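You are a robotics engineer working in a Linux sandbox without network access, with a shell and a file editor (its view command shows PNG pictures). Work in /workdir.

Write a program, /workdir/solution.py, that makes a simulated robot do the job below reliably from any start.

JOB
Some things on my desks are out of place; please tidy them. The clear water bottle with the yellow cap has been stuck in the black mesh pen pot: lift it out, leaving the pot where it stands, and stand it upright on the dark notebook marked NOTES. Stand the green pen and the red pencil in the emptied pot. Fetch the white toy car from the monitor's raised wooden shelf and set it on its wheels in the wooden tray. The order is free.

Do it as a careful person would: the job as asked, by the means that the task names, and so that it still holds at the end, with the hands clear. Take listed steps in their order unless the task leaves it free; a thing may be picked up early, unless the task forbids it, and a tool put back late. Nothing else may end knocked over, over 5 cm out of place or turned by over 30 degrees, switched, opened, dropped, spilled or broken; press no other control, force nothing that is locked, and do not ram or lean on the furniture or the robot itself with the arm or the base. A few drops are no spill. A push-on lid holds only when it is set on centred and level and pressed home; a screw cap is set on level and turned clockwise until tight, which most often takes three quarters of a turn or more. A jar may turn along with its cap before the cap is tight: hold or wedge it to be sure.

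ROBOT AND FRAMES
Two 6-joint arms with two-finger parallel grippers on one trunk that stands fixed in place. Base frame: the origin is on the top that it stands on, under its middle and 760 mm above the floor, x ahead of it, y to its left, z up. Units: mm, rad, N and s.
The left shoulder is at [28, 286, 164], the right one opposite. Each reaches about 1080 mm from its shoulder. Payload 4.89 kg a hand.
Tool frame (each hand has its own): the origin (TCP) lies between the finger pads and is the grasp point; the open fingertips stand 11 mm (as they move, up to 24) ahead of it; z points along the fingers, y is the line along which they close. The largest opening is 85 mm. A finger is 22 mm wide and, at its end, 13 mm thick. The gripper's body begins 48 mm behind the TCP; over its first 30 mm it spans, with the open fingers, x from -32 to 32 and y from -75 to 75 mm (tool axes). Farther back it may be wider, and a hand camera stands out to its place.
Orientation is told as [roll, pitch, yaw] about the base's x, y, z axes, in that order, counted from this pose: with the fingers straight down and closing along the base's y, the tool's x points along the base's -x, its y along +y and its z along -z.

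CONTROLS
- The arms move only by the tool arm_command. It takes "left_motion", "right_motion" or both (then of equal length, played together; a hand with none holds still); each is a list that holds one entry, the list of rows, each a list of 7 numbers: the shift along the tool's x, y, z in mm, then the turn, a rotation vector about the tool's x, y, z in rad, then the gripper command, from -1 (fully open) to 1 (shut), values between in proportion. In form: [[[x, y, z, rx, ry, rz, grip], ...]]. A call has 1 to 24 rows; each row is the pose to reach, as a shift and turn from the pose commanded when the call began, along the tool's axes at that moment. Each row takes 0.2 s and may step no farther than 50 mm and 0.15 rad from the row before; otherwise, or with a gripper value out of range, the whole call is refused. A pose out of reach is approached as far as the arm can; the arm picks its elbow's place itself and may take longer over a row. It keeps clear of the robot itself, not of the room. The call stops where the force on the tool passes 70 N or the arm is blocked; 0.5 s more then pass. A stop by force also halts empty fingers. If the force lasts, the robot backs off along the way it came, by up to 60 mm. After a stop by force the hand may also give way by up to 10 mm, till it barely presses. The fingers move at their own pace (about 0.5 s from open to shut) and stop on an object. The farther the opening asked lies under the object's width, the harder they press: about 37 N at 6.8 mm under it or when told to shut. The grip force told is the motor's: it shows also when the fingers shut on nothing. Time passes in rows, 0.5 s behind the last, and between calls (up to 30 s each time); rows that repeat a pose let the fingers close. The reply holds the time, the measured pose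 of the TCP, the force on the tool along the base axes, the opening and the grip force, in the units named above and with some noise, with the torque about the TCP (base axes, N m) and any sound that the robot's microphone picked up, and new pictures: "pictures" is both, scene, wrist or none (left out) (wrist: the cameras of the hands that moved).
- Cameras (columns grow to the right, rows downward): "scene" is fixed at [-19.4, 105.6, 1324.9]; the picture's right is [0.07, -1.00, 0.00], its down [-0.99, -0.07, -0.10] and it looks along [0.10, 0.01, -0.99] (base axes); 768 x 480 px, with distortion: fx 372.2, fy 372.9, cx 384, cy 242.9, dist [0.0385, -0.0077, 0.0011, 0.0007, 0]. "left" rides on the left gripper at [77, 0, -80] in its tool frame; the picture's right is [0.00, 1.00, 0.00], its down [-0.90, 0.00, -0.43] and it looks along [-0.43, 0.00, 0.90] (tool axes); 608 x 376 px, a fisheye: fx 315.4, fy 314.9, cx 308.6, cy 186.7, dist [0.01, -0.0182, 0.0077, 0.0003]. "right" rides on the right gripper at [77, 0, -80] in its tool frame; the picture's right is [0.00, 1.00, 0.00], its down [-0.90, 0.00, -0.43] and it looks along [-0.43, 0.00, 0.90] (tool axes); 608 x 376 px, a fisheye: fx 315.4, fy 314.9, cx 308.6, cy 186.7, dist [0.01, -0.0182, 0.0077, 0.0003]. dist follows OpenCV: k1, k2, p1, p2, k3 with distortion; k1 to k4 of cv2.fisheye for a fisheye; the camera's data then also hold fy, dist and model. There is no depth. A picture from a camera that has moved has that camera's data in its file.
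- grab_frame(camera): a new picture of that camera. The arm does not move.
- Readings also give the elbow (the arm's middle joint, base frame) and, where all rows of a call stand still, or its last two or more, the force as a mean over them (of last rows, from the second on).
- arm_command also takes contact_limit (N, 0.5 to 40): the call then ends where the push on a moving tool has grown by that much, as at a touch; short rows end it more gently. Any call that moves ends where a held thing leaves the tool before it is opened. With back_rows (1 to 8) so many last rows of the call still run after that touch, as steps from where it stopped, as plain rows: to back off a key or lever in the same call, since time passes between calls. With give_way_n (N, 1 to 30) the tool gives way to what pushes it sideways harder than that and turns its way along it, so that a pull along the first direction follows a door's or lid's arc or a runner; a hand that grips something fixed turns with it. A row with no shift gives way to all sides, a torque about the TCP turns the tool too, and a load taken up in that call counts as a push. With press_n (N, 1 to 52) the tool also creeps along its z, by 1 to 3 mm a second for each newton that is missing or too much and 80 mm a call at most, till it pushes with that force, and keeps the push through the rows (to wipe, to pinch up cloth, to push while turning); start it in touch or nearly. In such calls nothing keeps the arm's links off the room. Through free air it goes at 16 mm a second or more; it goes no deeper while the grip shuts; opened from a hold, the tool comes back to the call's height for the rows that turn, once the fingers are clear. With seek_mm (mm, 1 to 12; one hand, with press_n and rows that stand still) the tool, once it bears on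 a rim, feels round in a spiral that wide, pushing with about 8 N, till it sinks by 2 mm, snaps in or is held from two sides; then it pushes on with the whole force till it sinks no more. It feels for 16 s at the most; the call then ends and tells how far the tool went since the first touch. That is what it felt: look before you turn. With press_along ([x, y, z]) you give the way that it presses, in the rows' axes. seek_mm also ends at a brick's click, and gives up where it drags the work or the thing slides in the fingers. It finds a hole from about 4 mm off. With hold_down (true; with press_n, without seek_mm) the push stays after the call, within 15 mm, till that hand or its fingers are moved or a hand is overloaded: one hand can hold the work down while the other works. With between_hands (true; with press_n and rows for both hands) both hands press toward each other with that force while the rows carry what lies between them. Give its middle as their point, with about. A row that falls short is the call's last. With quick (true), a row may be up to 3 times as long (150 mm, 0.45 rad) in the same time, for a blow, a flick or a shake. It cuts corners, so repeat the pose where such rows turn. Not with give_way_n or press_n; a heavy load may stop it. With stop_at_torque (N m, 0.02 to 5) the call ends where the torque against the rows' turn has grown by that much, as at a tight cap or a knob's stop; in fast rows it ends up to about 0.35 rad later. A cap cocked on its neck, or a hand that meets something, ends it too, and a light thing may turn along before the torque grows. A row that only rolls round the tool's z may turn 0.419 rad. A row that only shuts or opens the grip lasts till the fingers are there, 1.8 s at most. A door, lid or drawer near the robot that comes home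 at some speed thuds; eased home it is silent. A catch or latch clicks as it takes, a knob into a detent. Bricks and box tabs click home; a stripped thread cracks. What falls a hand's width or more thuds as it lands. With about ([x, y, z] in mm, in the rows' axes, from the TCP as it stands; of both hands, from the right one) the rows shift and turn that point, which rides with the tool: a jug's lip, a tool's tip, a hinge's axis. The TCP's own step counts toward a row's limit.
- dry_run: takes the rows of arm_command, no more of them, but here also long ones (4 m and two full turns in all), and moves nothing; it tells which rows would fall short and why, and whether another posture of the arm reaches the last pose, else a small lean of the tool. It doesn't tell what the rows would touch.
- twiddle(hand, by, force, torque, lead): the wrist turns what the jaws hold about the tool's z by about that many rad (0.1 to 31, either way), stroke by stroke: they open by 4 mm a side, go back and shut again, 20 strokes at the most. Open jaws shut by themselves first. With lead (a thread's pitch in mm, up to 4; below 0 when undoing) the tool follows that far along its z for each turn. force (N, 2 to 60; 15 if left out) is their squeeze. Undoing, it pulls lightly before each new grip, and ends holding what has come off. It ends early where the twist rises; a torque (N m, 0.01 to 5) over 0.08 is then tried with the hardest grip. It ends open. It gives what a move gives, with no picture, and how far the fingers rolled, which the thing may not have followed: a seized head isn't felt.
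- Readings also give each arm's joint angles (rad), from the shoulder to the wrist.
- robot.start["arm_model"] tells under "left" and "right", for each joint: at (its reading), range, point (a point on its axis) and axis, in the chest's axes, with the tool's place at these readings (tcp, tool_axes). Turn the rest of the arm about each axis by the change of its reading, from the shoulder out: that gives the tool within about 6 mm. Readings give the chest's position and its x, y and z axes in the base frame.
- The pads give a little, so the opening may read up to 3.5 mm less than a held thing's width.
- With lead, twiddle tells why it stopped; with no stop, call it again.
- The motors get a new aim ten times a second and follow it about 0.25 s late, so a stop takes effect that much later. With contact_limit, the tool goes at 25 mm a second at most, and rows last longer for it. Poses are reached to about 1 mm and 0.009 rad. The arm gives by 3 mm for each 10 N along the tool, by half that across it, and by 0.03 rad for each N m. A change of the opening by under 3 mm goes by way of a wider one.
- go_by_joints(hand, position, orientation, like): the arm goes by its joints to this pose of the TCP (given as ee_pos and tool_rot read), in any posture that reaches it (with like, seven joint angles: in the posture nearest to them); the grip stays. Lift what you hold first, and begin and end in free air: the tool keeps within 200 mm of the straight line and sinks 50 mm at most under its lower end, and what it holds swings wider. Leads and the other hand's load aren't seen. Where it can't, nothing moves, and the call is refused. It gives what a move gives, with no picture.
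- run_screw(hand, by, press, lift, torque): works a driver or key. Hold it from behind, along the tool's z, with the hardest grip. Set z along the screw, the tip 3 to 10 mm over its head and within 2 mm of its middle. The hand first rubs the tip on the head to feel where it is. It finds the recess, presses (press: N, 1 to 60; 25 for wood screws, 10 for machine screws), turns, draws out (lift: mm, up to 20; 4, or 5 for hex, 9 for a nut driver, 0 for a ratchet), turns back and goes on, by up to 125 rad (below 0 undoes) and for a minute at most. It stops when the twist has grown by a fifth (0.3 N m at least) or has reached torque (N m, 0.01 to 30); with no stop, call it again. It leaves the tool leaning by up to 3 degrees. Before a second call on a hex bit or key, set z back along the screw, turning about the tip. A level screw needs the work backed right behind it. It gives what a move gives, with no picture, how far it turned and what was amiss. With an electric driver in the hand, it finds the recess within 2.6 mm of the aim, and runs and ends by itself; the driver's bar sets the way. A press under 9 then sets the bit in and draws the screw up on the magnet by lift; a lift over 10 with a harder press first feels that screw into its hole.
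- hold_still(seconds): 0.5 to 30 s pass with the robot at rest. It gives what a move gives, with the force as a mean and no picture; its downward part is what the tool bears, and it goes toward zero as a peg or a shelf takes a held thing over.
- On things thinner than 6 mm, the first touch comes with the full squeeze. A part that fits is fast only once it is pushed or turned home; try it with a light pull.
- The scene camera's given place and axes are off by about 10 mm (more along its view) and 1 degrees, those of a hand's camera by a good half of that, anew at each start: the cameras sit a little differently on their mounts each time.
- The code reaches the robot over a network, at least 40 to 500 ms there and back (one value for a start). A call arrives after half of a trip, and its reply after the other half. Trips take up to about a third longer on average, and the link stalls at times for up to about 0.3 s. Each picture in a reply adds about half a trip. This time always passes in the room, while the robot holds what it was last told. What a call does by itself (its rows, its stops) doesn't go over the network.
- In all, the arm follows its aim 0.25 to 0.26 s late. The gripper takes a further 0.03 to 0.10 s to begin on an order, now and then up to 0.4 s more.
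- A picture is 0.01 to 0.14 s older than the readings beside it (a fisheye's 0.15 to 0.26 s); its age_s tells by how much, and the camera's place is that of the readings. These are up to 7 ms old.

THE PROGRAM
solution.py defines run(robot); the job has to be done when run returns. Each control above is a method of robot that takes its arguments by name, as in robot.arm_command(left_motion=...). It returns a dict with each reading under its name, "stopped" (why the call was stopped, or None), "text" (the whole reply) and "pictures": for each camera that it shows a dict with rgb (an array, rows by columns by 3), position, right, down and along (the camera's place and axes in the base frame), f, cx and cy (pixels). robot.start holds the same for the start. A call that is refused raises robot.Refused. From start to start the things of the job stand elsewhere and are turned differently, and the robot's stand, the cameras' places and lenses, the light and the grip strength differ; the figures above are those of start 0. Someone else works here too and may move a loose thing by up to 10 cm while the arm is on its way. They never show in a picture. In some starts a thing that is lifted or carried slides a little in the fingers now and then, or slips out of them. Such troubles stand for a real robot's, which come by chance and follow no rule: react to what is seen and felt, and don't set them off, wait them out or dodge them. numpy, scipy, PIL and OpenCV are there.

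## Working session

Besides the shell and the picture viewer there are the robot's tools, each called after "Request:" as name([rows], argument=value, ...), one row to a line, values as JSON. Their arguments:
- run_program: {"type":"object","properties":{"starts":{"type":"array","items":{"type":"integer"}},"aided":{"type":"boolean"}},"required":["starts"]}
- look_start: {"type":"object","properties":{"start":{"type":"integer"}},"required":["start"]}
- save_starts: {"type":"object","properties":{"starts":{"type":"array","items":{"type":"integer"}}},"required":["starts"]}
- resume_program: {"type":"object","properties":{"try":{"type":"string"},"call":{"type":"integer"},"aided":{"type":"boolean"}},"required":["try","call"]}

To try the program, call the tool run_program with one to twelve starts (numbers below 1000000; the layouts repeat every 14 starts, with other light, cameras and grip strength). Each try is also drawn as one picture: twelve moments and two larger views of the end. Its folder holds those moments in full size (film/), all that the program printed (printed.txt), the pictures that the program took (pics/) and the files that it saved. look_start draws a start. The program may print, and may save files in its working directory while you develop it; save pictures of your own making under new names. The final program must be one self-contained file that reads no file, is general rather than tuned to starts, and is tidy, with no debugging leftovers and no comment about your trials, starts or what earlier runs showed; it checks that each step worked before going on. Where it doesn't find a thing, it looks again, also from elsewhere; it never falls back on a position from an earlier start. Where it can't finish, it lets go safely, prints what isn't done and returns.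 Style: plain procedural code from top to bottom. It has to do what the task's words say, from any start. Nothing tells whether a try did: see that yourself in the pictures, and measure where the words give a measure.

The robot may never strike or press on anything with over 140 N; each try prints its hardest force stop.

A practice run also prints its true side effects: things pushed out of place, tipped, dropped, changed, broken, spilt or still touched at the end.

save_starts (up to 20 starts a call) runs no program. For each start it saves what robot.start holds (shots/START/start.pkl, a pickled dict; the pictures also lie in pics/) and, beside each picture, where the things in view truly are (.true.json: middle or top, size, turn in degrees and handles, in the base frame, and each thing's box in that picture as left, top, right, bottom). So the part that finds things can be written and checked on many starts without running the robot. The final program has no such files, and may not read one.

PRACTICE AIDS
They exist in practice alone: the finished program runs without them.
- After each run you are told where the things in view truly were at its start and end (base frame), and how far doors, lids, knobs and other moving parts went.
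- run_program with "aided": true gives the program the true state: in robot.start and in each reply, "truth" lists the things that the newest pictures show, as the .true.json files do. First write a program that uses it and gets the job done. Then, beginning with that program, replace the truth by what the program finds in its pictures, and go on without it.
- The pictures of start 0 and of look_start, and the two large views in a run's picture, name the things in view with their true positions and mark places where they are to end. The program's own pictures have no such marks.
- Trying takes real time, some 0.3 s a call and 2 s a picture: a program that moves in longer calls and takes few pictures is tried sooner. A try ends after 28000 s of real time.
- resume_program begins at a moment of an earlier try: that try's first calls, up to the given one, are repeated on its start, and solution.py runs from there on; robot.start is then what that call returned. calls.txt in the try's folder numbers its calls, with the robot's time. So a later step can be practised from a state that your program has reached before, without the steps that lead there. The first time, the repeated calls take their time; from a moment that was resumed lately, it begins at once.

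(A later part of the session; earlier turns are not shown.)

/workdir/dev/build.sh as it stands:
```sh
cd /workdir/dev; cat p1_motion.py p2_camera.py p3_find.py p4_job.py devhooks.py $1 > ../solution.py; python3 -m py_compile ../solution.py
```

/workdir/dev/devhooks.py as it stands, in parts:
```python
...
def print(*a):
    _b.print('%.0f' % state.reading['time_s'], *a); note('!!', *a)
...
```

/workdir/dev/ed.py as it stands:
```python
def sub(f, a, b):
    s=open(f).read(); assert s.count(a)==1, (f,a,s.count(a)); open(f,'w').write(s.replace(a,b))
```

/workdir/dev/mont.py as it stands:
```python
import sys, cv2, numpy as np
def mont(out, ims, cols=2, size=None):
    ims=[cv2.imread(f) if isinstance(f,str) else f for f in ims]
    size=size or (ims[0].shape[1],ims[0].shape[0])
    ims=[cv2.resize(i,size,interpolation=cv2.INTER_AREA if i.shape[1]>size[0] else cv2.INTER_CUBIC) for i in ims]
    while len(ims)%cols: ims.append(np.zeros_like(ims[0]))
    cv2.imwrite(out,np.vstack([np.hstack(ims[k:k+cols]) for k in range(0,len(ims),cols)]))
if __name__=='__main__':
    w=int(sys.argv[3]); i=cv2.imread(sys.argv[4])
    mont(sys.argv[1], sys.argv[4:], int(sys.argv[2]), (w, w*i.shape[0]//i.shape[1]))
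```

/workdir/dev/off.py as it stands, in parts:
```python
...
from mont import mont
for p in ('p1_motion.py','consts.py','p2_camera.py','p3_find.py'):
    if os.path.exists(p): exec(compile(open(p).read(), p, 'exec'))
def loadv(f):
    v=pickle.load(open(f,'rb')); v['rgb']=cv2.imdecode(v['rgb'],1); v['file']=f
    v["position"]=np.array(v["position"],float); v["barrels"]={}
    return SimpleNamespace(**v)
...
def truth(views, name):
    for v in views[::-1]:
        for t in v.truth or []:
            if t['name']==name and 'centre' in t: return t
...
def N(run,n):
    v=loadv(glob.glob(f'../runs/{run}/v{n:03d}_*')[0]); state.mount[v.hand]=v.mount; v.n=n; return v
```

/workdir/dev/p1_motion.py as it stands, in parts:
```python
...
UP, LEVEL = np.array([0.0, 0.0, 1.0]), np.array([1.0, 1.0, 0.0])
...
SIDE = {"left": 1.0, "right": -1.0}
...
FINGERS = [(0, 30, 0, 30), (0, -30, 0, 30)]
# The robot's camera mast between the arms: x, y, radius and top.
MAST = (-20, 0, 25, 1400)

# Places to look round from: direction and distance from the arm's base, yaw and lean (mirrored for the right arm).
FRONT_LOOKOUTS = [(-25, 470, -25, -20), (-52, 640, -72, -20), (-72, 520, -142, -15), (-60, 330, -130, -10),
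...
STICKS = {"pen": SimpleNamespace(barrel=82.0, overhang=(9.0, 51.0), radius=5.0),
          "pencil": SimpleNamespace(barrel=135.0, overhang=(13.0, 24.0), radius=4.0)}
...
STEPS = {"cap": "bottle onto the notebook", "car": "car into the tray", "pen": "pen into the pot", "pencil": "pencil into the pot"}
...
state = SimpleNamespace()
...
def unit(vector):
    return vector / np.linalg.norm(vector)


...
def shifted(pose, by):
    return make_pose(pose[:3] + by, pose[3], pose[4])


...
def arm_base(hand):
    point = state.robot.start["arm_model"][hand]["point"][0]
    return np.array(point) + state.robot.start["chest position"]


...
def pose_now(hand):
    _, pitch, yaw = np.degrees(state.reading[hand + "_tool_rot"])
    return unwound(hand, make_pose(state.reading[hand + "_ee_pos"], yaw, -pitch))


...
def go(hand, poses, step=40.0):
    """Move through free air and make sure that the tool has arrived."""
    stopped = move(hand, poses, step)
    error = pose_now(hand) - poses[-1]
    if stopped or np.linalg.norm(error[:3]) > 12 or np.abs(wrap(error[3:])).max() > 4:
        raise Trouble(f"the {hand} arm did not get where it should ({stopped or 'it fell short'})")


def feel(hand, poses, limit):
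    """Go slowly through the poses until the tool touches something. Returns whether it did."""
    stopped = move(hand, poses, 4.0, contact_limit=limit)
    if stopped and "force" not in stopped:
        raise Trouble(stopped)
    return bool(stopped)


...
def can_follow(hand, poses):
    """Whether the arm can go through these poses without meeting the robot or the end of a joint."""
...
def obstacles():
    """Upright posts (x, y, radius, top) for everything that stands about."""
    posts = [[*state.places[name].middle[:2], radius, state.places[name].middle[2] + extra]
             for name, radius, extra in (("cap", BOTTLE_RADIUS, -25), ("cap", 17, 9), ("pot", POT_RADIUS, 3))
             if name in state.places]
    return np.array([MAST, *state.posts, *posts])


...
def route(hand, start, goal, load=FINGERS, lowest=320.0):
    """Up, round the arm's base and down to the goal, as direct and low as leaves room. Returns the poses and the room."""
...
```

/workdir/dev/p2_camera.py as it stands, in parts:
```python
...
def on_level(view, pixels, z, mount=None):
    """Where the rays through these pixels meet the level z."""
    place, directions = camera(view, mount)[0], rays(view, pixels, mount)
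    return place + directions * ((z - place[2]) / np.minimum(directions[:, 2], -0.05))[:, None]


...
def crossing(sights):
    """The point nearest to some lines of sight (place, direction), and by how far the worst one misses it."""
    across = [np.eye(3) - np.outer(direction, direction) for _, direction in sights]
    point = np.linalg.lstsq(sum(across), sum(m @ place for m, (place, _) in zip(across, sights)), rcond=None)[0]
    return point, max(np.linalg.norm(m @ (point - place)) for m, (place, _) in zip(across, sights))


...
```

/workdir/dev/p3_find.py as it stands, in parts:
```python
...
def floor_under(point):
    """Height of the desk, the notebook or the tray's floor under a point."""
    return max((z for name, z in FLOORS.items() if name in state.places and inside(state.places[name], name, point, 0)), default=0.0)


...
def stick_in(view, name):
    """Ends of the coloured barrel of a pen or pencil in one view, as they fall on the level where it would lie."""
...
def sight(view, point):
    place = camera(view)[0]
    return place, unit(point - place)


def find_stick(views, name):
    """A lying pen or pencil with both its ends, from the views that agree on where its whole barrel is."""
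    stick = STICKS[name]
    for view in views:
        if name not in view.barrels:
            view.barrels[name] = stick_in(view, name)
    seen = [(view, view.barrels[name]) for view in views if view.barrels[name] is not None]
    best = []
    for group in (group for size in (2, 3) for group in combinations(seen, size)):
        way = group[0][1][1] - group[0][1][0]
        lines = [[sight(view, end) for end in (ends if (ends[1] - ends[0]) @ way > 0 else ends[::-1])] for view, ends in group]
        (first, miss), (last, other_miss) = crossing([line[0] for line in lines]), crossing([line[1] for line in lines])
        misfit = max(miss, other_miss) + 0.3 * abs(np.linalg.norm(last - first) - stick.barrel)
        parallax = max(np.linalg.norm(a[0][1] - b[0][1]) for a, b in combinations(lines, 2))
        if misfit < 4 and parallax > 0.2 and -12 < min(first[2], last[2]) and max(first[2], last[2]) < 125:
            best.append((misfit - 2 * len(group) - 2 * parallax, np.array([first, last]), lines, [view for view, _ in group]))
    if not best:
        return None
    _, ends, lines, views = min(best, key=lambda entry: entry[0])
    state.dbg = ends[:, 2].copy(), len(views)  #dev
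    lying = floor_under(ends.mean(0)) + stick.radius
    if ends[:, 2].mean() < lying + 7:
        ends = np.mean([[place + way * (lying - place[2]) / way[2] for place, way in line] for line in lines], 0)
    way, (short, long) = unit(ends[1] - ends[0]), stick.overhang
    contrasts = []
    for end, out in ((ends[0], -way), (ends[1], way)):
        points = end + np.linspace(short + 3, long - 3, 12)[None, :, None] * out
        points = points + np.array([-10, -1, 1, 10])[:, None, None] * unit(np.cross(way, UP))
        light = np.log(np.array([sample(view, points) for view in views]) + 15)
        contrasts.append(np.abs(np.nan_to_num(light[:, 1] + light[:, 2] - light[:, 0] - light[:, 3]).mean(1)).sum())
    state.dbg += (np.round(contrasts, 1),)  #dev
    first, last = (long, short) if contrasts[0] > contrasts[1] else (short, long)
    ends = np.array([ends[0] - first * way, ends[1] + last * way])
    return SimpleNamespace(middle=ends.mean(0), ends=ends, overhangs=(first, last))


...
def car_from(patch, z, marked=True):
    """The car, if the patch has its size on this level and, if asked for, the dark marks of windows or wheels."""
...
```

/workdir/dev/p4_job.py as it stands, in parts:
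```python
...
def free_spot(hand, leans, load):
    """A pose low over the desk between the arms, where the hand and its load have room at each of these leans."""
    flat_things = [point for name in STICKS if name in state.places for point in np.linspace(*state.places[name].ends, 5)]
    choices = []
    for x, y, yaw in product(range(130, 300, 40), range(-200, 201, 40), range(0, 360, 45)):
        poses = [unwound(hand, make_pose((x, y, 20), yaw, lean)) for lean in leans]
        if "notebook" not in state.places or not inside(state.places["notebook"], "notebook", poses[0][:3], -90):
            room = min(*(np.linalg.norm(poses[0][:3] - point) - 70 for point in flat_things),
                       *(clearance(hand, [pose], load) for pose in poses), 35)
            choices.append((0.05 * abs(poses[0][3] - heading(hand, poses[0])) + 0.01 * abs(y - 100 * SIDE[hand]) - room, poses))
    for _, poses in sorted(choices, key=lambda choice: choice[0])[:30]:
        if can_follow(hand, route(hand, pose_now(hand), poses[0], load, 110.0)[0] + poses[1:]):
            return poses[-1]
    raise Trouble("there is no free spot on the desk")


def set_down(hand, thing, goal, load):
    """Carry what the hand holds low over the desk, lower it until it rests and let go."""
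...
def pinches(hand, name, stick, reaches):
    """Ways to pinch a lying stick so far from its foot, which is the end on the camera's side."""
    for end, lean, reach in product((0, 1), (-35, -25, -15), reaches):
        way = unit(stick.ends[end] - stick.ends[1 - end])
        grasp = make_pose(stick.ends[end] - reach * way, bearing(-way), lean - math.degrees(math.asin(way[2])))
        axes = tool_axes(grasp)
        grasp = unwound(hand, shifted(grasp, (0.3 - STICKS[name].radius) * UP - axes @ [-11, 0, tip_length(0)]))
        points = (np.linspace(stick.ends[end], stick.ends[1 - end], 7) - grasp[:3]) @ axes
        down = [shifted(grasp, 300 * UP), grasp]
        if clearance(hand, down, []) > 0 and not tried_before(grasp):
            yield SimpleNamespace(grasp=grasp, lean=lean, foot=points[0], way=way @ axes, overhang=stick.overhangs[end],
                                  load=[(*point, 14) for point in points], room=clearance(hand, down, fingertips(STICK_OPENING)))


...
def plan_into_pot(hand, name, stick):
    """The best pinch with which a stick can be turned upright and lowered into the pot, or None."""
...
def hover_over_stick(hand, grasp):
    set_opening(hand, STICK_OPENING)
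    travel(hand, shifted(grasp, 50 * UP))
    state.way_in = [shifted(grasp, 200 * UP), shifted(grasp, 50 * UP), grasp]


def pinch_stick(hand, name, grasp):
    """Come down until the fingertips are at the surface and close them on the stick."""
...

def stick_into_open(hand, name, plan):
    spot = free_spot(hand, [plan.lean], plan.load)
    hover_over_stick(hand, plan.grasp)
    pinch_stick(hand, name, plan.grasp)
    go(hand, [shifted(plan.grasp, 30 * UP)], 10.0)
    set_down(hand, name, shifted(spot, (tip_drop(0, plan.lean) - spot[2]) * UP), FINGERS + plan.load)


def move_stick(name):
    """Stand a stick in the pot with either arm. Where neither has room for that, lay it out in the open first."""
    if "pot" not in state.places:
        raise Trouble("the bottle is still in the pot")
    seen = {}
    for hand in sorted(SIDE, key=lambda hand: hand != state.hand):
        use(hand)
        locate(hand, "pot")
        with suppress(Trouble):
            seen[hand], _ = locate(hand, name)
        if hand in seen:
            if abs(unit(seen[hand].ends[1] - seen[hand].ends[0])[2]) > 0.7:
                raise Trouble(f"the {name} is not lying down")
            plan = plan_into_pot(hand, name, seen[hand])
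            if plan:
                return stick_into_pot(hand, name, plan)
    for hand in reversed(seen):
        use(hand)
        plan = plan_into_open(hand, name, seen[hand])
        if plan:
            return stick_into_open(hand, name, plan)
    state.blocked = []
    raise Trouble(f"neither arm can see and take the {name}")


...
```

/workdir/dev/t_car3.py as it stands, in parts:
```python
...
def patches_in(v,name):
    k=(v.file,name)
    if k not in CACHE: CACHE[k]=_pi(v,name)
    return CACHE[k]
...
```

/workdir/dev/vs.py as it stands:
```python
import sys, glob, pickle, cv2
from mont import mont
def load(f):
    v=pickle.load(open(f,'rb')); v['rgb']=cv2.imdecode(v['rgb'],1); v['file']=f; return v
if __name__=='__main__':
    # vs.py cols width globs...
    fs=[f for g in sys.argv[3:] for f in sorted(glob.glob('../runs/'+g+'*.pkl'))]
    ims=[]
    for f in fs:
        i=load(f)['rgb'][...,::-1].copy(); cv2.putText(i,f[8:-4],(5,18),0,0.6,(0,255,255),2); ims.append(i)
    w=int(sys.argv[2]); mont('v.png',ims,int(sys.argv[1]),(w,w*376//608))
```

```bash
cd /workdir/dev; cp p*.py bak/; cat > t.py <<'EOF'
from ed import sub
sub('p3_find.py','''def find_stick(views, name):
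    """A lying pen or pencil with both its ends, from the views that agree on where its whole barrel is."""
    stick = STICKS[name]
    for view in views:
        if name not in view.barrels:
            view.barrels[name] = stick_in(view, name)
    seen = [(view, view.barrels[name]) for view in views if view.barrels[name] is not None]
    best = []
    for group in (group for size in (2, 3) for group in combinations(seen, size)):
        way = group[0][1][1] - group[0][1][0]
        lines = [[sight(view, end) for end in (ends if (ends[1] - ends[0]) @ way > 0 else ends[::-1])] for view, ends in group]
        (first, miss), (last, other_miss) = crossing([line[0] for line in lines]), crossing([line[1] for line in lines])
        misfit = max(miss, other_miss) + 0.3 * abs(np.linalg.norm(last - first) - stick.barrel)
        parallax = max(np.linalg.norm(a[0][1] - b[0][1]) for a, b in combinations(lines, 2))
        if misfit < 4 and parallax > 0.2 and -12 < min(first[2], last[2]) and max(first[2], last[2]) < 125:
            best.append((misfit - 2 * len(group) - 2 * parallax, np.array([first, last]), lines, [view for view, _ in group]))
    if not best:
        return None
    _, ends, lines, views = min(best, key=lambda entry: entry[0])
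    state.dbg = ends[:, 2].copy(), len(views)  #dev
    lying = floor_under(ends.mean(0)) + stick.radius
    if ends[:, 2].mean() < lying + 7:
        ends = np.mean([[place + way * (lying - place[2]) / way[2] for place, way in line] for line in lines], 0)
    way, (short, long) = unit(ends[1] - ends[0]), stick.overhang
    contrasts = []
''','''def find_barrel(views, name):
    """Ends of a stick's barrel and the views that agree on them. Three must agree if a part of it is covered."""
    stick, found = STICKS[name], []
    for view in views:
        if name not in view.barrels:
            view.barrels[name] = stick_in(view, name)
    seen = [(view, view.barrels[name]) for view in views if view.barrels[name] is not None]
    for group in (group for size in (2, 3) for group in combinations(seen, size)):
        way = group[0][1][1] - group[0][1][0]
        lines = [[sight(view, end) for end in (ends if (ends[1] - ends[0]) @ way > 0 else ends[::-1])] for view, ends in group]
        ends, misses = map(np.array, zip(*[crossing(sights) for sights in zip(*lines)]))
        length, lying = np.linalg.norm(ends[1] - ends[0]), floor_under(ends.mean(0)) + stick.radius
        misfit = misses.max() + 0.3 * abs(length - stick.barrel)
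        parallax = max(np.linalg.norm(a[0][1] - b[0][1]) for a, b in combinations(lines, 2))
        whole = misfit < 4 and -12 < ends[:, 2].min() and ends[:, 2].max() < 125
        covered = len(group) == 3 and misses.max() < 2.5 and np.abs(ends[:, 2] - lying).max() < 12 and length < stick.barrel - 12
        if parallax > 0.2 and (whole or covered):
            if ends[:, 2].mean() < lying + 7:
                ends = np.mean([[place + way * (lying - place[2]) / way[2] for place, way in line] for line in lines], 0)
            found.append((misfit - 2 * len(group) - 2 * parallax + 10 * covered, ends, [view for view, _ in group]))
    return min(found, key=lambda entry: entry[0])[1:] if found else (None, [])


def find_stick(views, name):
    """A lying pen or pencil: both its ends, and the pull that gets it out from under anything that covers one."""
    ends, views = find_barrel(views, name)
    if ends is None:
        return None
    posts = np.array([*obstacles(), *[(*arm_base(hand)[:2], BASE_RADIUS, 0) for hand in SIDE]])
    room, ends = zip(*sorted(((np.min(np.linalg.norm(posts[:, :2] - end[:2], axis=1) - posts[:, 2]), end) for end in ends),
                             key=lambda entry: entry[0]))
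    way, (short, long) = unit(ends[1] - ends[0]), STICKS[name].overhang
    missing = STICKS[name].barrel - np.linalg.norm(ends[1] - ends[0])
    state.dbg = round(missing), np.round(room), len(views)  #dev
    if missing > 14:
        ends = np.array([ends[0] - (missing + long) * way, ends[1] + short * way])
        pull = (missing + long + 15) * way
        return SimpleNamespace(middle=ends.mean(0), ends=ends, overhangs=(long, short), pull=pull) if room[0] < 25 else None
    contrasts = []
''')
sub('p3_find.py','''    return SimpleNamespace(middle=ends.mean(0), ends=ends, overhangs=(first, last))''','''    return SimpleNamespace(middle=ends.mean(0), ends=ends, overhangs=(first, last), pull=np.zeros(3))''')
sub('p1_motion.py','''MAST = (-20, 0, 25, 1400)
''','''MAST = (-20, 0, 25, 1400)
BASE_RADIUS = 80.0
''')
sub('p4_job.py','''        down = [shifted(grasp, 300 * UP), grasp]
''','''        down = [shifted(grasp, 300 * UP), grasp, shifted(grasp, stick.pull)]
''')
sub('p4_job.py','''def stick_into_open(hand, name, plan):
    spot = free_spot(hand, [plan.lean], plan.load)
    hover_over_stick(hand, plan.grasp)
    pinch_stick(hand, name, plan.grasp)
    go(hand, [shifted(plan.grasp, 30 * UP)], 10.0)
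''','''def stick_into_open(hand, name, plan, pull):
    spot = free_spot(hand, [plan.lean], plan.load)
    hover_over_stick(hand, plan.grasp)
    pinch_stick(hand, name, plan.grasp)
    feel(hand, [shifted(plan.grasp, 2 * UP), shifted(plan.grasp, pull + 2 * UP)], 5.0)
    go(hand, [shifted(pose_now(hand), 30 * UP)], 10.0)
''')
sub('p4_job.py','''            plan = plan_into_pot(hand, name, seen[hand])
            if plan:''','''            plan = not seen[hand].pull.any() and plan_into_pot(hand, name, seen[hand])
            if plan:''')
sub('p4_job.py','''stick_into_open(hand, name, plan)
    state''','''stick_into_open(hand, name, plan, seen[hand].pull)
    state''')
sub('p4_job.py','''Where neither has room for that, lay it out in the open first."""''','''If it is covered or hemmed in, lay it out in the open first."""''')
EOF
python3 t.py
cat > t_stick.py <<'EOF'
from off import *
from collections import Counter
c=Counter()
class R: start={'arm_model':{'left':{'point':[[60,420,0]]},'right':{'point':[[60,-420,0]]}},'chest position':np.zeros(3)}
state.robot=R
for run in sorted(os.listdir('../runs')):
    if not any(run.startswith(a) for a in sys.argv[1:]): continue
    vs=[]
    for f in sorted(glob.glob(f'../runs/{run}/v*.pkl'))[:125]:
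        v=loadv(f)
        if hasattr(v,'mount') and v.tag in('locate','survey'): v.n=int(os.path.basename(f)[1:4]); vs.append(v)
    state.posts=pickle.load(open(f'../runs/{run}/posts_left.pkl','rb')); state.places={}
    for i in range(0,len(vs)-2,2):
        w=vs[i:i+6]
        w=[v for v in w if v.hand==w[0].hand]
        m=[v.mount for v in vs[i:] if v.hand==w[0].hand and np.any(v.mount)]
        if len(w)<2 or not m: continue
        state.mount[w[0].hand]=m[0]
        for name in STICKS:
            ts=[truth([v],name) for v in w]; ts=[t for t in ts if t]
            r=find_stick(w,name)
            if r is None: c[name,'none']+=1; continue
            err=min([np.linalg.norm(r.middle-t['centre']) for t in ts],default=999)
            c[name,'covered' if r.pull.any() else 'whole',err<10]+=1
            if err>=10: print(run,w[0].n,name,r.middle.round(),round(err),r.pull.round(),state.dbg,flush=True)
print(c)
EOF
(timeout 560 python3 t_stick.py 023_start54 023_start42 > a.txt 2>&1 &  timeout 560 python3 t_stick.py 023_start49 022_start45 > b.txt 2>&1; wait); cat a.txt b.txt
```

```text
023_start54 65 pencil [ 48. -66.   4.] 10 [ 27. -63.   0.] (29, array([ 1., 99.]), 3)
023_start54 67 pencil [ 47. -66.   4.] 11 [ 27. -63.   0.] (29, array([ 1., 99.]), 3)
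023_start54 69 pencil [ 47. -66.   4.] 11 [ 27. -63.   0.] (29, array([ 1., 99.]), 3)
023_start54 87 pencil [ 47. -65.   4.] 12 [ 26. -61.   0.] (27, array([-1., 98.]), 3)
023_start54 89 pencil [ 47. -65.   4.] 11 [ 27. -62.   0.] (28, array([ 0., 98.]), 3)
023_start54 91 pen [373.  37.  94.] 39 [0. 0. 0.] (-10, array([20., 65.]), 3, array([4.5, 4.4], dtype=float32))
023_start54 91 pencil [ 47. -65.   4.] 11 [ 27. -62.   0.] (28, array([ 0., 98.]), 3)
023_start54 97 pencil [ 46. -65.   4.] 12 [ 27. -63.   0.] (30, array([ 1., 97.]), 3)
023_start54 99 pencil [ 46. -65.   4.] 12 [ 27. -63.   0.] (30, array([ 1., 97.]), 3)
023_start54 101 pencil [ 46. -65.   4.] 12 [ 27. -62.   0.] (29, array([ 0., 97.]), 3)
023_start54 103 pencil [ 46. -65.   4.] 12 [ 27. -62.   0.] (28, array([ 0., 98.]), 3)
023_start54 105 pencil [ 46. -65.   4.] 12 [ 27. -62.   0.] (28, array([-0., 97.]), 3)
023_start54 107 pencil [ 46. -65.   4.] 12 [ 27. -62.   0.] (28, array([-0., 97.]), 3)
023_start54 109 pencil [ 46. -64.   4.] 12 [ 27. -63.   0.] (29, array([ 0., 97.]), 3)
023_start54 121 pencil [ 46. -65.   4.] 12 [ 27. -63.   0.] (29, array([ 1., 97.]), 3)
023_start54 123 pencil [ 46. -65.   4.] 12 [ 27. -63.   0.] (29, array([ 1., 97.]), 3)
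Counter({('pen', 'whole', np.True_): 62, ('pencil', 'none'): 50, ('pen', 'none'): 19, ('pencil', 'whole', np.True_): 17, ('pencil', 'covered', np.False_): 15, ('pen', 'whole', np.False_): 1})
023_start49 3 pencil [185. -97.   4.] 10 [0. 0. 0.] (1, array([ 85., 126.]), 3, array([1.7, 1.7], dtype=float32))
Counter({('pen', 'whole', np.True_): 52, ('pencil', 'none'): 50, ('pencil', 'whole', np.True_): 28, ('pen', 'none'): 27, ('pencil', 'whole', np.False_): 1})
```

```bash
cd /workdir/dev; cat > x_only.py <<'EOF'

for _k in list(STEPS):
    if _k not in ONLY: del STEPS[_k]
_survey2 = survey
def survey(hand):
    state.places.setdefault('pot', SimpleNamespace(middle=np.array(POT, float)))
    state.leaning.update(LEAN); LEAN.clear()
    _survey2(hand)
EOF
(echo "ONLY=['pencil']; POT=[351,51,96]; LEAN={'pen':-28}"; cat x_only.py) > x.py; sh build.sh x.py
```

```text
(no output)
```

Request:
resume_program(try="023_start54", call=254, aided=true)

```text
start 54: the program ran to its end; ended at 889 s after 314 calls; force stops 0; side effects: none; picture: runs/024_start54/film.png
truly, at the start (base frame, mm): water bottle middle [350.0, 50.0, 111.0], turned 0.0 degrees; notebook middle [390.0, -110.0, 7.0], turned -88.0 degrees; pen middle [245.0, -20.0, 5.0], turned 98.0 degrees; pen pot top [350.0, 50.0, 4.0], turned 0.0 degrees; pencil middle [125.0, -9.0, 4.0], turned 111.0 degrees; toy coupe middle [-103.0, 997.0, 167.0], turned 4.0 degrees; wooden tray top [480.0, 110.0, 6.0], turned 90.0 degrees; spray bottle trigger middle [513.0, -220.0, 225.0], turned to -0.0 degrees (shut 0.0, open 20.0); spray bottle middle [550.0, -220.0, 135.0], turned 0.0 degrees; lid middle [350.0, 50.0, 214.0], turned 0.0 degrees; power strip switch middle [602.0, 265.0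, 40.0], turned to 12.0 degrees (shut -12.0, open 12.0); wooden tray middle [480.0, 110.0, 23.0], turned 90.0 degrees; capo jaw middle [476.0, -260.0, 6.0], turned to -0.0 degrees (shut 0.0, open 25.0); guitar capo middle [462.0, -262.0, 6.0], turned 100.0 degrees; water dish middle [540.0, -350.0, 20.0], turned 0.0 degrees; pen pot middle [350.0, 50.0, 49.0], turned 0.0 degrees
truly, at the end (base frame, mm): water bottle middle [389.0, -111.0, 120.0], turned 1.0 degrees; notebook middle [390.0, -110.0, 7.0], turned -88.0 degrees; pen middle [354.0, 49.0, 62.0], turned 150.0 degrees; pen pot top [350.0, 50.0, 4.0], turned 0.0 degrees; pencil middle [359.0, 36.0, 76.0], turned 150.0 degrees; toy coupe middle [480.0, 114.0, 18.0], turned -180.0 degrees; wooden tray top [480.0, 110.0, 6.0], turned 90.0 degrees
truly, parts that move: spray bottle trigger turns from 0 (shut) to 20 (open) degrees: -0 at the start, -0 to -0 on the way, -0 at the end; power strip switch turns from -12 (shut) to 12 (open) degrees: 12 at the start, 12 to 12 on the way, 12 at the end; capo jaw turns from 0 (shut) to 25 (open) degrees: -0 at the start, -0 to -0 on the way, -0 at the end; drive gain knob turns from 0 (shut) to 270 (open) degrees: 135 at the start, 135 to 135 on the way, 135 at the end; tempo dial turns from 0 (shut) to 270 (open) degrees: 67.5 at the start, 67.5 to 67.5 on the way, 67.5 at the end; drive tone knob turns from 0 (shut) to 270 (open) degrees: 135 at the start, 135 to 135 on the way, 135 at the end; drive pedal footswitch slides from 0 (shut) to 2 (open) mm: -0 at the start, -0 to -0 on the way, -0 at the end; echo time knob turns from 0 (shut) to 270 (open) degrees: 135 at the start, 135 to 135 on the way, 135 at the end
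633 pencil into the pot: there is no room for the right arm on its way
```

```bash
cd /workdir/dev; cut -c1-200 ../runs/024_start54/log.txt | grep -v "find_pot\|find pot"
```

```text
64 460.9 calibrate (np.int64(1294), np.float64(0.5715052757763313)) [-0.001  0.001 -0.003  3.398  4.691  0.776]
64 460.9 find cap 1-11 [ 389.7 -110.4  219.7] err [ 0.7  0.6 -3.3] 
64 460.9 find notebook 1-11 [ 387.5 -109.1   13. ] err [-2.5  0.9  6. ] yaw 3 (-88.0) 0.88
64 460.9 find tray 1-11 [477.6 113.1  45. ] err [-2.4  3.1 22. ] yaw 90 (90.0) 0.78
64 460.9 find pen 1-11 [352.7  49.4  60.2] err [-1.3  0.4 -1.8] (51.0, 9.0) 
64 460.9 find pencil 1-11 None 
64 460.9 find car 13-19 None 
64 460.9 survey 2322
77 500.5 find pencil 23-24 None 
80 506.1 find pencil 23-25 None 
83 510.3 find pencil 23-26 None 
86 515.8 find pencil 23-27 None 
89 520.4 find pencil 23-28 [ 47.4 -65.1   4. ] err [-3.6  9.9  0. ] (24.0, 13.0) 
128 572.6 calibrate (np.int64(1135), np.float64(0.5495028272455839)) [-0.008 -0.004 -0.009 -4.286  2.773 -1.789]
128 572.6 find cap 29-39 [ 387.8 -109.8  220.3] err [-1.2  1.2 -2.7] 
128 572.6 find notebook 29-39 [ 386.8 -113.7   13. ] err [-3.2 -3.7  6. ] yaw 3 (-88.0) 0.8
128 572.6 find tray 29-39 [477.6 113.2  45. ] err [-2.4  3.2 22. ] yaw 90 (90.0) 0.88
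128 572.6 find pen 29-39 [350.5  50.2  64.9] err [-3.5  1.2  2.9] (51.0, 9.0) 
128 572.6 find pencil 29-39 None 
128 572.6 find car  None 
128 572.6 survey 1197
140 602.3 find pencil 43-44 None 
143 608.6 find pencil 43-45 [ 46.4 -64.    4. ] err [-4.6 11.  -0. ] (24.0, 13.0) 
144 608.6 plan_into_open right pencil [  76. -130.   27.  114.  -15.] 18
145 608.6 free_spot [130. 160.  20. 135. -15.]
146 613.7 set_opening 28.0 27.9 [ 487.3 -221.5  396.5   24.9  -20.3]
149 624.2 stop stopped in row 13 (right hand): the force on the tool changed by as mu [76.6, -130.3, 25.6] [-0.7, 0.4, 0.7]
151 626.6 set_opening 0 7.0 [  76.2 -130.5   27.8  113.9  -14.7]
153 632.6 route [130. 160. 136. 135. -15.] z 180.0 room -8.0
153 632.6 !! pencil into the pot: there is no room for the right arm on its way
157 648.2 stop stopped in row 5 (right hand): the force on the tool changed by as muc [75.7, -131.8, 40.3] [0.9, 0.5, -0.4]
158 649.7 set_opening 31.7 32.0 [  75.7 -131.8   40.3  114.   -14.9]
172 668.6 leaning_in_pot pencil None []
184 684.6 find pencil 52-53 None 
187 688.8 find pencil 52-54 None 
190 693.0 find pencil 52-55 None 
193 699.4 find pencil 52-56 None 
196 704.2 find pencil 52-57 [ 71.2 -59.4   4. ] err [-1.8 11.6  0. ] (24.0, 13.0) 
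196 704.2 plan_into_pot right pencil None
259 783.5 calibrate (np.int64(1252), np.float64(0.6256560757082078)) [-0.001  0.001 -0.003  3.532  4.669  0.642]
259 783.5 find cap 58-68 [ 390.2 -109.6  219.9] err [ 1.2  1.4 -3.1] 
259 783.5 find notebook 58-68 [ 387.9 -108.7   13. ] err [-2.1  1.3  6. ] yaw 3 (-88.0) 0.89
259 783.5 find tray 58-68 [478.  113.5  45. ] err [-2.   3.5 22. ] yaw 90 (90.0) 0.79
259 783.5 find pen 58-68 [352.4  50.3  62.3] err [-1.6  1.3  0.3] (51.0, 9.0) 
259 783.5 find pencil 58-68 [ 73.5 -69.7   4. ] err [0.5 1.3 0. ] (13.0, 24.0) 
259 783.5 find car 70-76 None 
259 783.5 survey 2401
272 818.0 find pencil 80-81 [ 71.9 -60.6   4. ] err [-1.1 10.4  0. ] (24.0, 13.0) 
273 818.0 plan_into_pot left pencil [ 77. -90.  27. -80. -35.] -30 24.0 -35
274 822.1 set_opening 28.0 28.0 [ 103.3 -165.4  320.6  -73.    -9.9]
277 826.5 barrel_end 82 88.0
278 830.5 stop stopped in row 13 (left hand): the force on the tool changed by as muc [75.7, -89.7, 25.8] [-0.6, -0.5, 1.1]
280 832.9 set_opening 0 7.8 [ 75.8 -89.9  27.5 -80.3 -34.8]
282 834.0 barrel_end 83 89.0
289 844.9 barrel_end 85 87.0
289 844.9 hanging_stick [81.4 -0.  89.3] 37 planned [81.2 -0.  84.4] truth (85, [147.0, 316.0], 'est foot z', array([332.3,  45.4, 134.8]))
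293 856.5 set_opening 14.8 15.5 [343.   42.6 116.3 -30.2  38.8]
303 869.6 leaning_in_pot pencil -51.71359945950083 [[-13.0, -5.0, 45.0], [-6.0, -9.0, 55.0], [1.0, -14.0, 65.0], [6.0, -16.0, 75.0], [12.0, -20.0, 85.0], [18.0, -23.0, 95.0]]
312 880.0 leaning_in_pot pencil -52.15515021214829 [[-13.0, -5.0, 45.0], [-7.0, -9.0, 55.0], [0.0, -13.0, 65.0], [6.0, -16.0, 75.0], [13.0, -20.0, 85.0], [18.0, -23.0, 95.0]]
```

```bash
cd /workdir/dev; cat > t.py <<'EOF'
from ed import sub
sub('p4_job.py','''        if can_follow(hand, route(hand, pose_now(hand), poses[0], load, 110.0)[0] + poses[1:]):
''','''        there, room = route(hand, pose_now(hand), poses[0], load, 110.0)
        if room > 0 and can_follow(hand, there + poses[1:]):
''')
sub('p4_job.py','''    spot = free_spot(hand, [plan.lean], plan.load)
    hover''','''    hover''')
sub('p4_job.py','''    set_down(hand, name, shifted(spot, (tip''','''    spot = free_spot(hand, [plan.lean], FINGERS + plan.load)
    set_down(hand, name, shifted(spot, (tip''')
EOF
python3 t.py; grep -n "car" ../runs/023_start42/log.txt | cut -c1-150
cat > x.py <<'EOF'
ONLY=['car']; POT=[400,0,96]; LEAN={}
EOF
cat x_only.py >> x.py; cat >> x.py <<'EOF'
_locate = locate; _once = [1]
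def locate(hand, name, least=2):
    if name == 'car' and _once:
        state.places['car'] = SimpleNamespace(middle=np.array([513., 63, 18]))
    f, v = _locate(hand, name, least)
    if name == 'car' and _once: _once.clear(); f.upright = False
    return f, v
EOF
sh build.sh x.py
```

```text
7:65 73.6 find car 13-19 [-54.3 951.4 162.9] err [-1.3  4.4 -4.1] yaw 5 (4.0) up True (tilt 0) 
21:113 172.1 find car 31-32 [-54.6 950.2 162.9] err [-1.6  3.2 -4.1] yaw 9 (4.0) up True (tilt 0) 
23:123 185.6 find car 31-35 [-53.2 946.6 162.1] err [-0.2 -0.4 -4.9] yaw 5 (4.0) up True (tilt 0) 
24:123 185.6 refind? car 35 [-53.2 946.6 162.1]
25:123 185.6 refind car 35 [-53.1 947.1 162.1] err [-0.1  0.1 -4.9] yaw 6 (4.0) up True (tilt 0)
30:143 232.6 find car 36-37 [512.6  62.5  15.2] err [-0.4 -0.5 -2.8] yaw 1 (-179.0) up True (tilt 0) 
67:241 379.9 find car 62-63 [512.6  62.4  15.6] err [-0.4 -0.6 -2.4] yaw 0 (-179.0) up True (tilt 0) 
```

Request:
resume_program(try="023_start42", call=143, aided=true)

```text
start 42: the program ran to its end; ended at 383 s after 103 calls; force stops 0; side effects: none; picture: runs/025_start42/film.png
truly, at the start (base frame, mm): water bottle middle [400.0, 0.0, 111.0], turned 0.0 degrees; notebook middle [440.0, -160.0, 7.0], turned -88.0 degrees; pen middle [108.0, 7.0, 5.0], turned -103.0 degrees; pen pot top [400.0, 0.0, 4.0], turned 0.0 degrees; pencil middle [122.0, -89.0, 4.0], turned 1.0 degrees; toy coupe middle [-53.0, 947.0, 167.0], turned 4.0 degrees; wooden tray top [530.0, 60.0, 6.0], turned 90.0 degrees; spray bottle trigger middle [563.0, -270.0, 225.0], turned to -0.0 degrees (shut 0.0, open 20.0); spray bottle middle [600.0, -270.0, 135.0], turned 0.0 degrees; lid middle [400.0, 0.0, 214.0], turned 0.0 degrees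; guitar capo middle [512.0, -312.0, 6.0], turned 100.0 degrees; capo jaw middle [526.0, -310.0, 6.0], turned to -0.0 degrees (shut 0.0, open 25.0); power strip switch middle [652.0, 215.0, 40.0], turned to 12.0 degrees (shut -12.0, open 12.0); wooden tray middle [530.0, 60.0, 23.0], turned 90.0 degrees; harmonica middle [400.0, 200.0, 11.0], turned -105.0 degrees; drive gain knob middle [316.0, -298.0, 43.0], turned to 135.0 degrees (shut 0.0, open 270.0)
truly, at the end (base frame, mm): water bottle middle [435.0, -161.0, 120.0], turned 0.0 degrees; notebook middle [440.0, -160.0, 7.0], turned -88.0 degrees; pen middle [108.0, 7.0, 5.0], turned -103.0 degrees; pen pot top [400.0, 0.0, 4.0], turned 0.0 degrees; pencil middle [122.0, -89.0, 4.0], turned 1.0 degrees; toy coupe middle [526.0, 63.0, 18.0], turned 178.0 degrees; wooden tray top [530.0, 60.0, 6.0], turned 90.0 degrees; microphone middle [320.0, 1090.0, 529.0], turned 0.0 degrees; microphone boom middle [672.0, 1027.0, 504.0], turned to -0.1 degrees (shut 0.0, open 40.0); studio speaker middle [97.0, 1036.0, 247.0], turned -17.0 degrees
truly, parts that move: spray bottle trigger turns from 0 (shut) to 20 (open) degrees: -0 at the start, -0 to -0 on the way, -0 at the end; capo jaw turns from 0 (shut) to 25 (open) degrees: -0 at the start, -0 to -0 on the way, -0 at the end; power strip switch turns from -12 (shut) to 12 (open) degrees: 12 at the start, 12 to 12 on the way, 12 at the end; drive gain knob turns from 0 (shut) to 270 (open) degrees: 135 at the start, 135 to 135 on the way, 135 at the end; drive tone knob turns from 0 (shut) to 270 (open) degrees: 135 at the start, 135 to 135 on the way, 135 at the end; tempo dial turns from 0 (shut) to 270 (open) degrees: 67.5 at the start, 67.5 to 67.5 on the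 way, 67.5 at the end; metronome switch turns from -12 (shut) to 12 (open) degrees: -12 at the start, -12 to -12 on the way, -12 at the end; drive pedal footswitch slides from 0 (shut) to 2 (open) mm: -0 at the start, -0 to -0 on the way, -0 at the end
350 car into the tray: the car is not where it was
```

```bash
cd /workdir/dev; cut -c1-200 ../runs/025_start42/log.txt | grep -v "find_pot\|find pot" | tail -22; python3 vs.py 3 608 '025_start42/v02[3-9]' '025_start42/v03[0-2]'
```

```text
64 295.0 calibrate (np.int64(1354), np.float64(0.6390421630913055)) [ 0.005 -0.     0.008 -3.44  -0.271 -1.327]
64 295.0 find cap 1-11 [ 433.9 -160.3  219. ] err [-1.1  0.7 -4. ] 
64 295.0 find notebook 1-11 [ 434.5 -158.7   13. ] err [-5.5  1.3  6. ] yaw 3 (-88.0) 0.66
64 295.0 find tray 1-11 [525.  64.  45.] err [-5.  4. 22.] yaw 90 (90.0) 0.68
64 295.0 find pen 1-11 [106.6   5.7   5. ] err [-1.4 -1.3  0. ] (51.0, 9.0) 
64 295.0 find pencil 1-11 [118.6 -88.7   4. ] err [-3.4  0.3  0. ] (24.0, 13.0) 
64 295.0 find car 13-19 None 
64 295.0 survey 2474
71 329.0 find tray 21-22 [528.6  61.2  45. ] err [-1.4  1.2 22. ] yaw 90 (90.0) 0.52
77 336.2 find car 23-24 [524.6  61.7  15. ] err [-1.4 -1.3 -3. ] yaw 177 (178.0) up True (tilt 0) 
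78 336.2 reach_from_above [ 521.   62.   28. -183.  -10.] 55.0 False -6
79 339.2 set_opening 55.0 55.2 [514.8  -6.  320.8 -24.8  -9.6]
86 350.3 find car 23-26 [524.8  60.8   9.6] err [-1.2 -2.2 -8.4] yaw 177 (178.0) up True (tilt 0) 
86 350.3 refind? car 26 [524.8  60.8   9.6]
86 350.3 !! car into the tray: the car is not where it was
95 365.7 find car 27-28 [524.6  62.1  16.3] err [-1.4 -0.9 -1.7] yaw 177 (178.0) up True (tilt 0) 
95 365.7 find tray 27-28 [529.8  61.6  45. ] err [-0.2  1.6 22. ] yaw 90 (90.0) 0.54
101 373.6 find car 29-30 [524.8  62.1  16.6] err [-1.2 -0.9 -1.4] yaw 178 (178.0) up True (tilt 0) 
101 373.6 find tray 29-30 [530.2  63.5  45. ] err [ 0.2  3.5 22. ] yaw 90 (90.0) 0.54
```

View /workdir/dev/v.png

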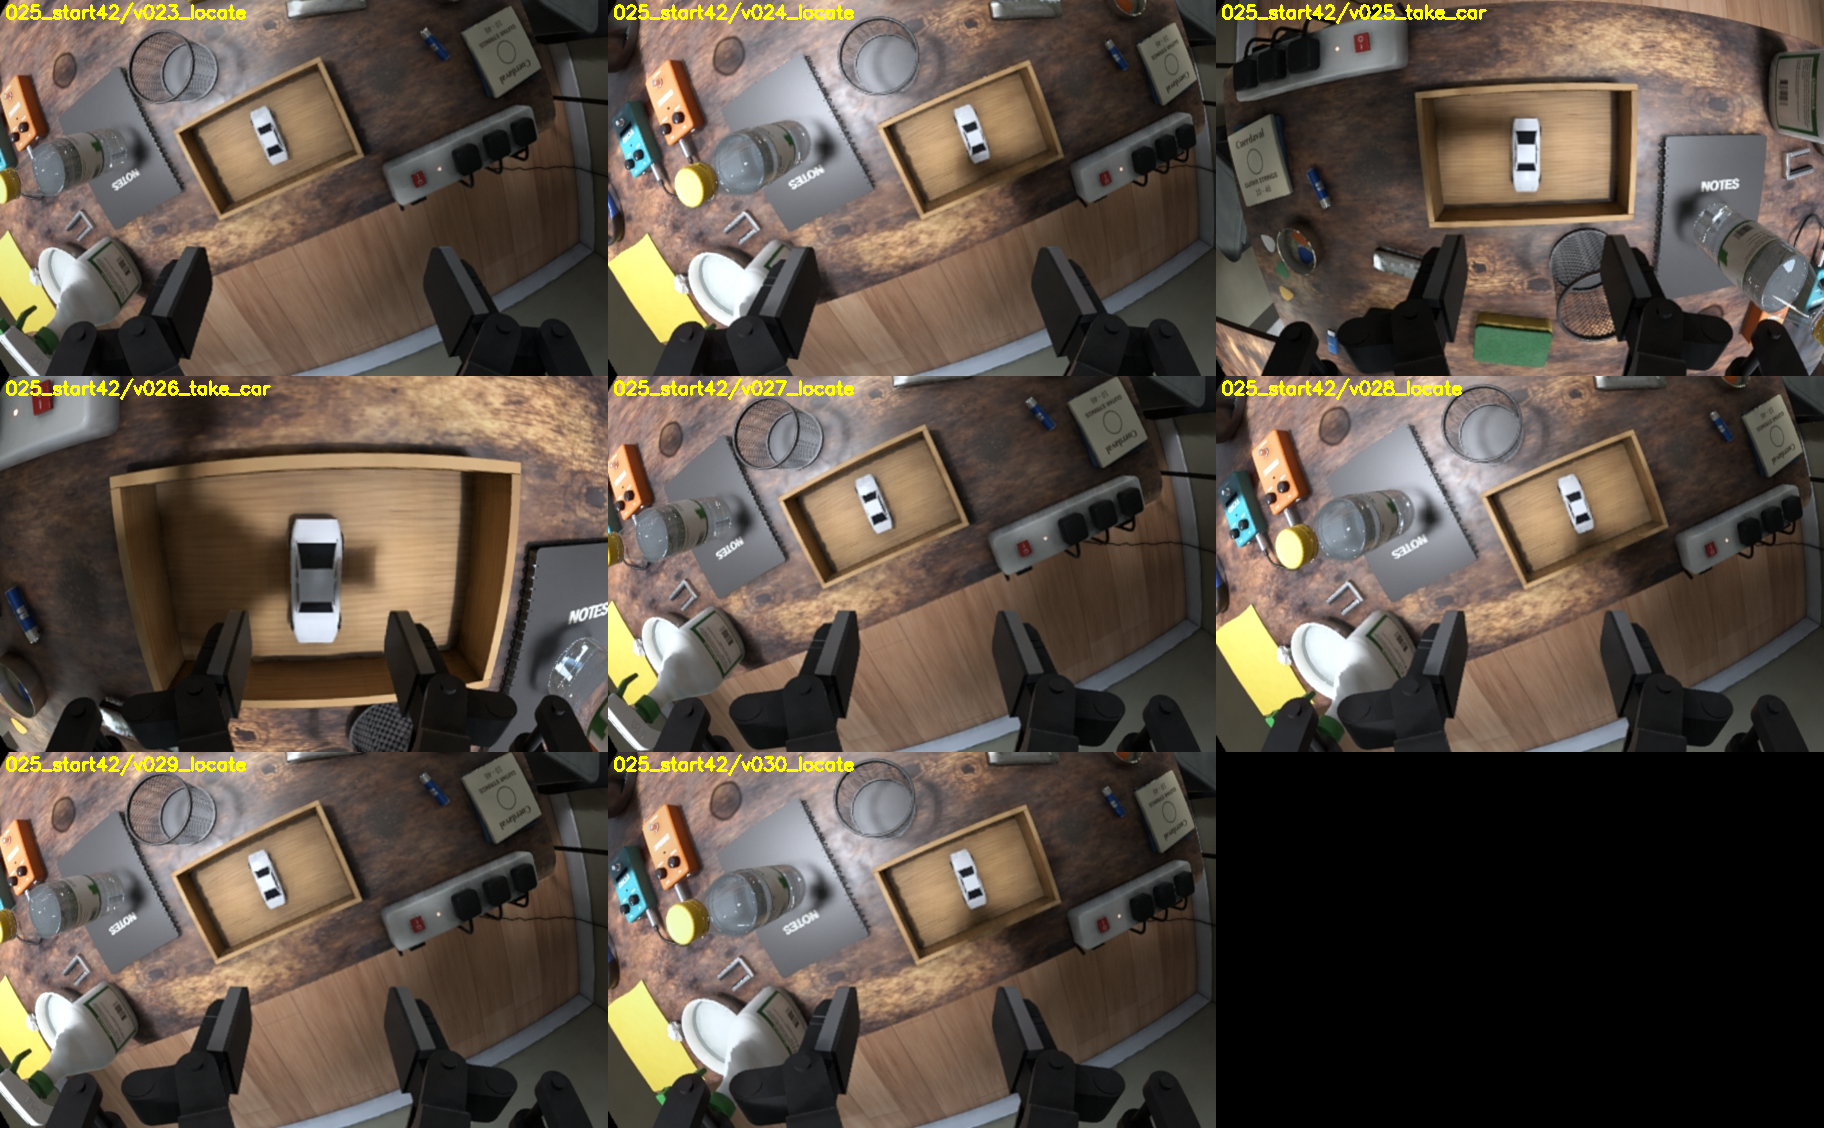

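```bash
cd /workdir/dev; cat > t.py <<'EOF'
from off import *
state.places={}
v=N('025_start42',26)
im=v.rgb[...,::-1].copy()
for p in patches_in(v,'car'):
    for z in (9.6,16):
        corners = on_level(p.view, p.hull, z)[:, :2].astype(np.float32)
        m,s,y=cv2.minAreaRect(corners)
        if np.hypot(m[0]-525,m[1]-61)<40:
            state.dbg=None
            print(z,np.round(m),np.round(s),round(cv2.contourArea(corners)/s[0]/s[1],2),car_from(p,z,False) is not None,state.dbg)
            cv2.polylines(im,[p.hull],True,(0,0,255),1)
print(v.rgb[140:270:8,316].tolist()); print(v.rgb[200,285:350:4].tolist())
cv2.imwrite('v.png',cv2.resize(im[120:290,240:400],None,fx=5,fy=5))
EOF
python3 t.py
```

```text
9.6 [497.  63.] [25. 22.] 0.84 False None
16 [501.  63.] [24. 21.] 0.84 False None
9.6 [554.  59.] [21. 11.] 0.82 False None
16 [556.  60.] [20. 11.] 0.82 False None
9.6 [500.  63.] [27. 26.] 0.83 False None
16 [503.  63.] [26. 25.] 0.83 False None
9.6 [555.  59.] [26. 16.] 0.79 False None
16 [556.  59.] [25. 15.] 0.79 False None
9.6 [500.  63.] [28. 30.] 0.82 False None
16 [504.  63.] [27. 28.] 0.82 False None
9.6 [551.  61.] [26. 21.] 0.8 False None
16 [552.  61.] [25. 20.] 0.8 False None
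9.6 [501.  63.] [28. 32.] 0.84 False None
16 [504.  63.] [27. 31.] 0.84 False None
9.6 [550.  61.] [27. 23.] 0.81 False None
16 [551.  61.] [26. 22.] 0.81 False None
9.6 [502.  63.] [29. 35.] 0.84 False None
16 [505.  63.] [28. 34.] 0.84 False None
9.6 [527.  60.] [ 7. 10.] 0.83 False None
16 [530.  61.] [7. 9.] 0.83 False None
9.6 [549.  61.] [28. 25.] 0.89 False None
16 [551.  61.] [27. 24.] 0.89 False None
[[54, 46, 41], [214, 221, 233], [216, 223, 235], [220, 227, 240], [26, 28, 31], [20, 21, 23], [19, 19, 19], [106, 112, 116], [107, 111, 117], [99, 104, 109], [100, 104, 109], [18, 18, 19], [115, 120, 129], [230, 239, 253], [230, 239, 253], [220, 229, 243], [136, 112, 86]]
[[47, 31, 16], [45, 34, 23], [92, 94, 93], [47, 48, 46], [86, 91, 93], [87, 91, 95], [91, 96, 100], [102, 105, 111], [108, 113, 118], [107, 111, 117], [101, 106, 109], [95, 98, 103], [83, 86, 87], [82, 78, 75], [70, 59, 49], [62, 46, 31], [68, 50, 34]]
```

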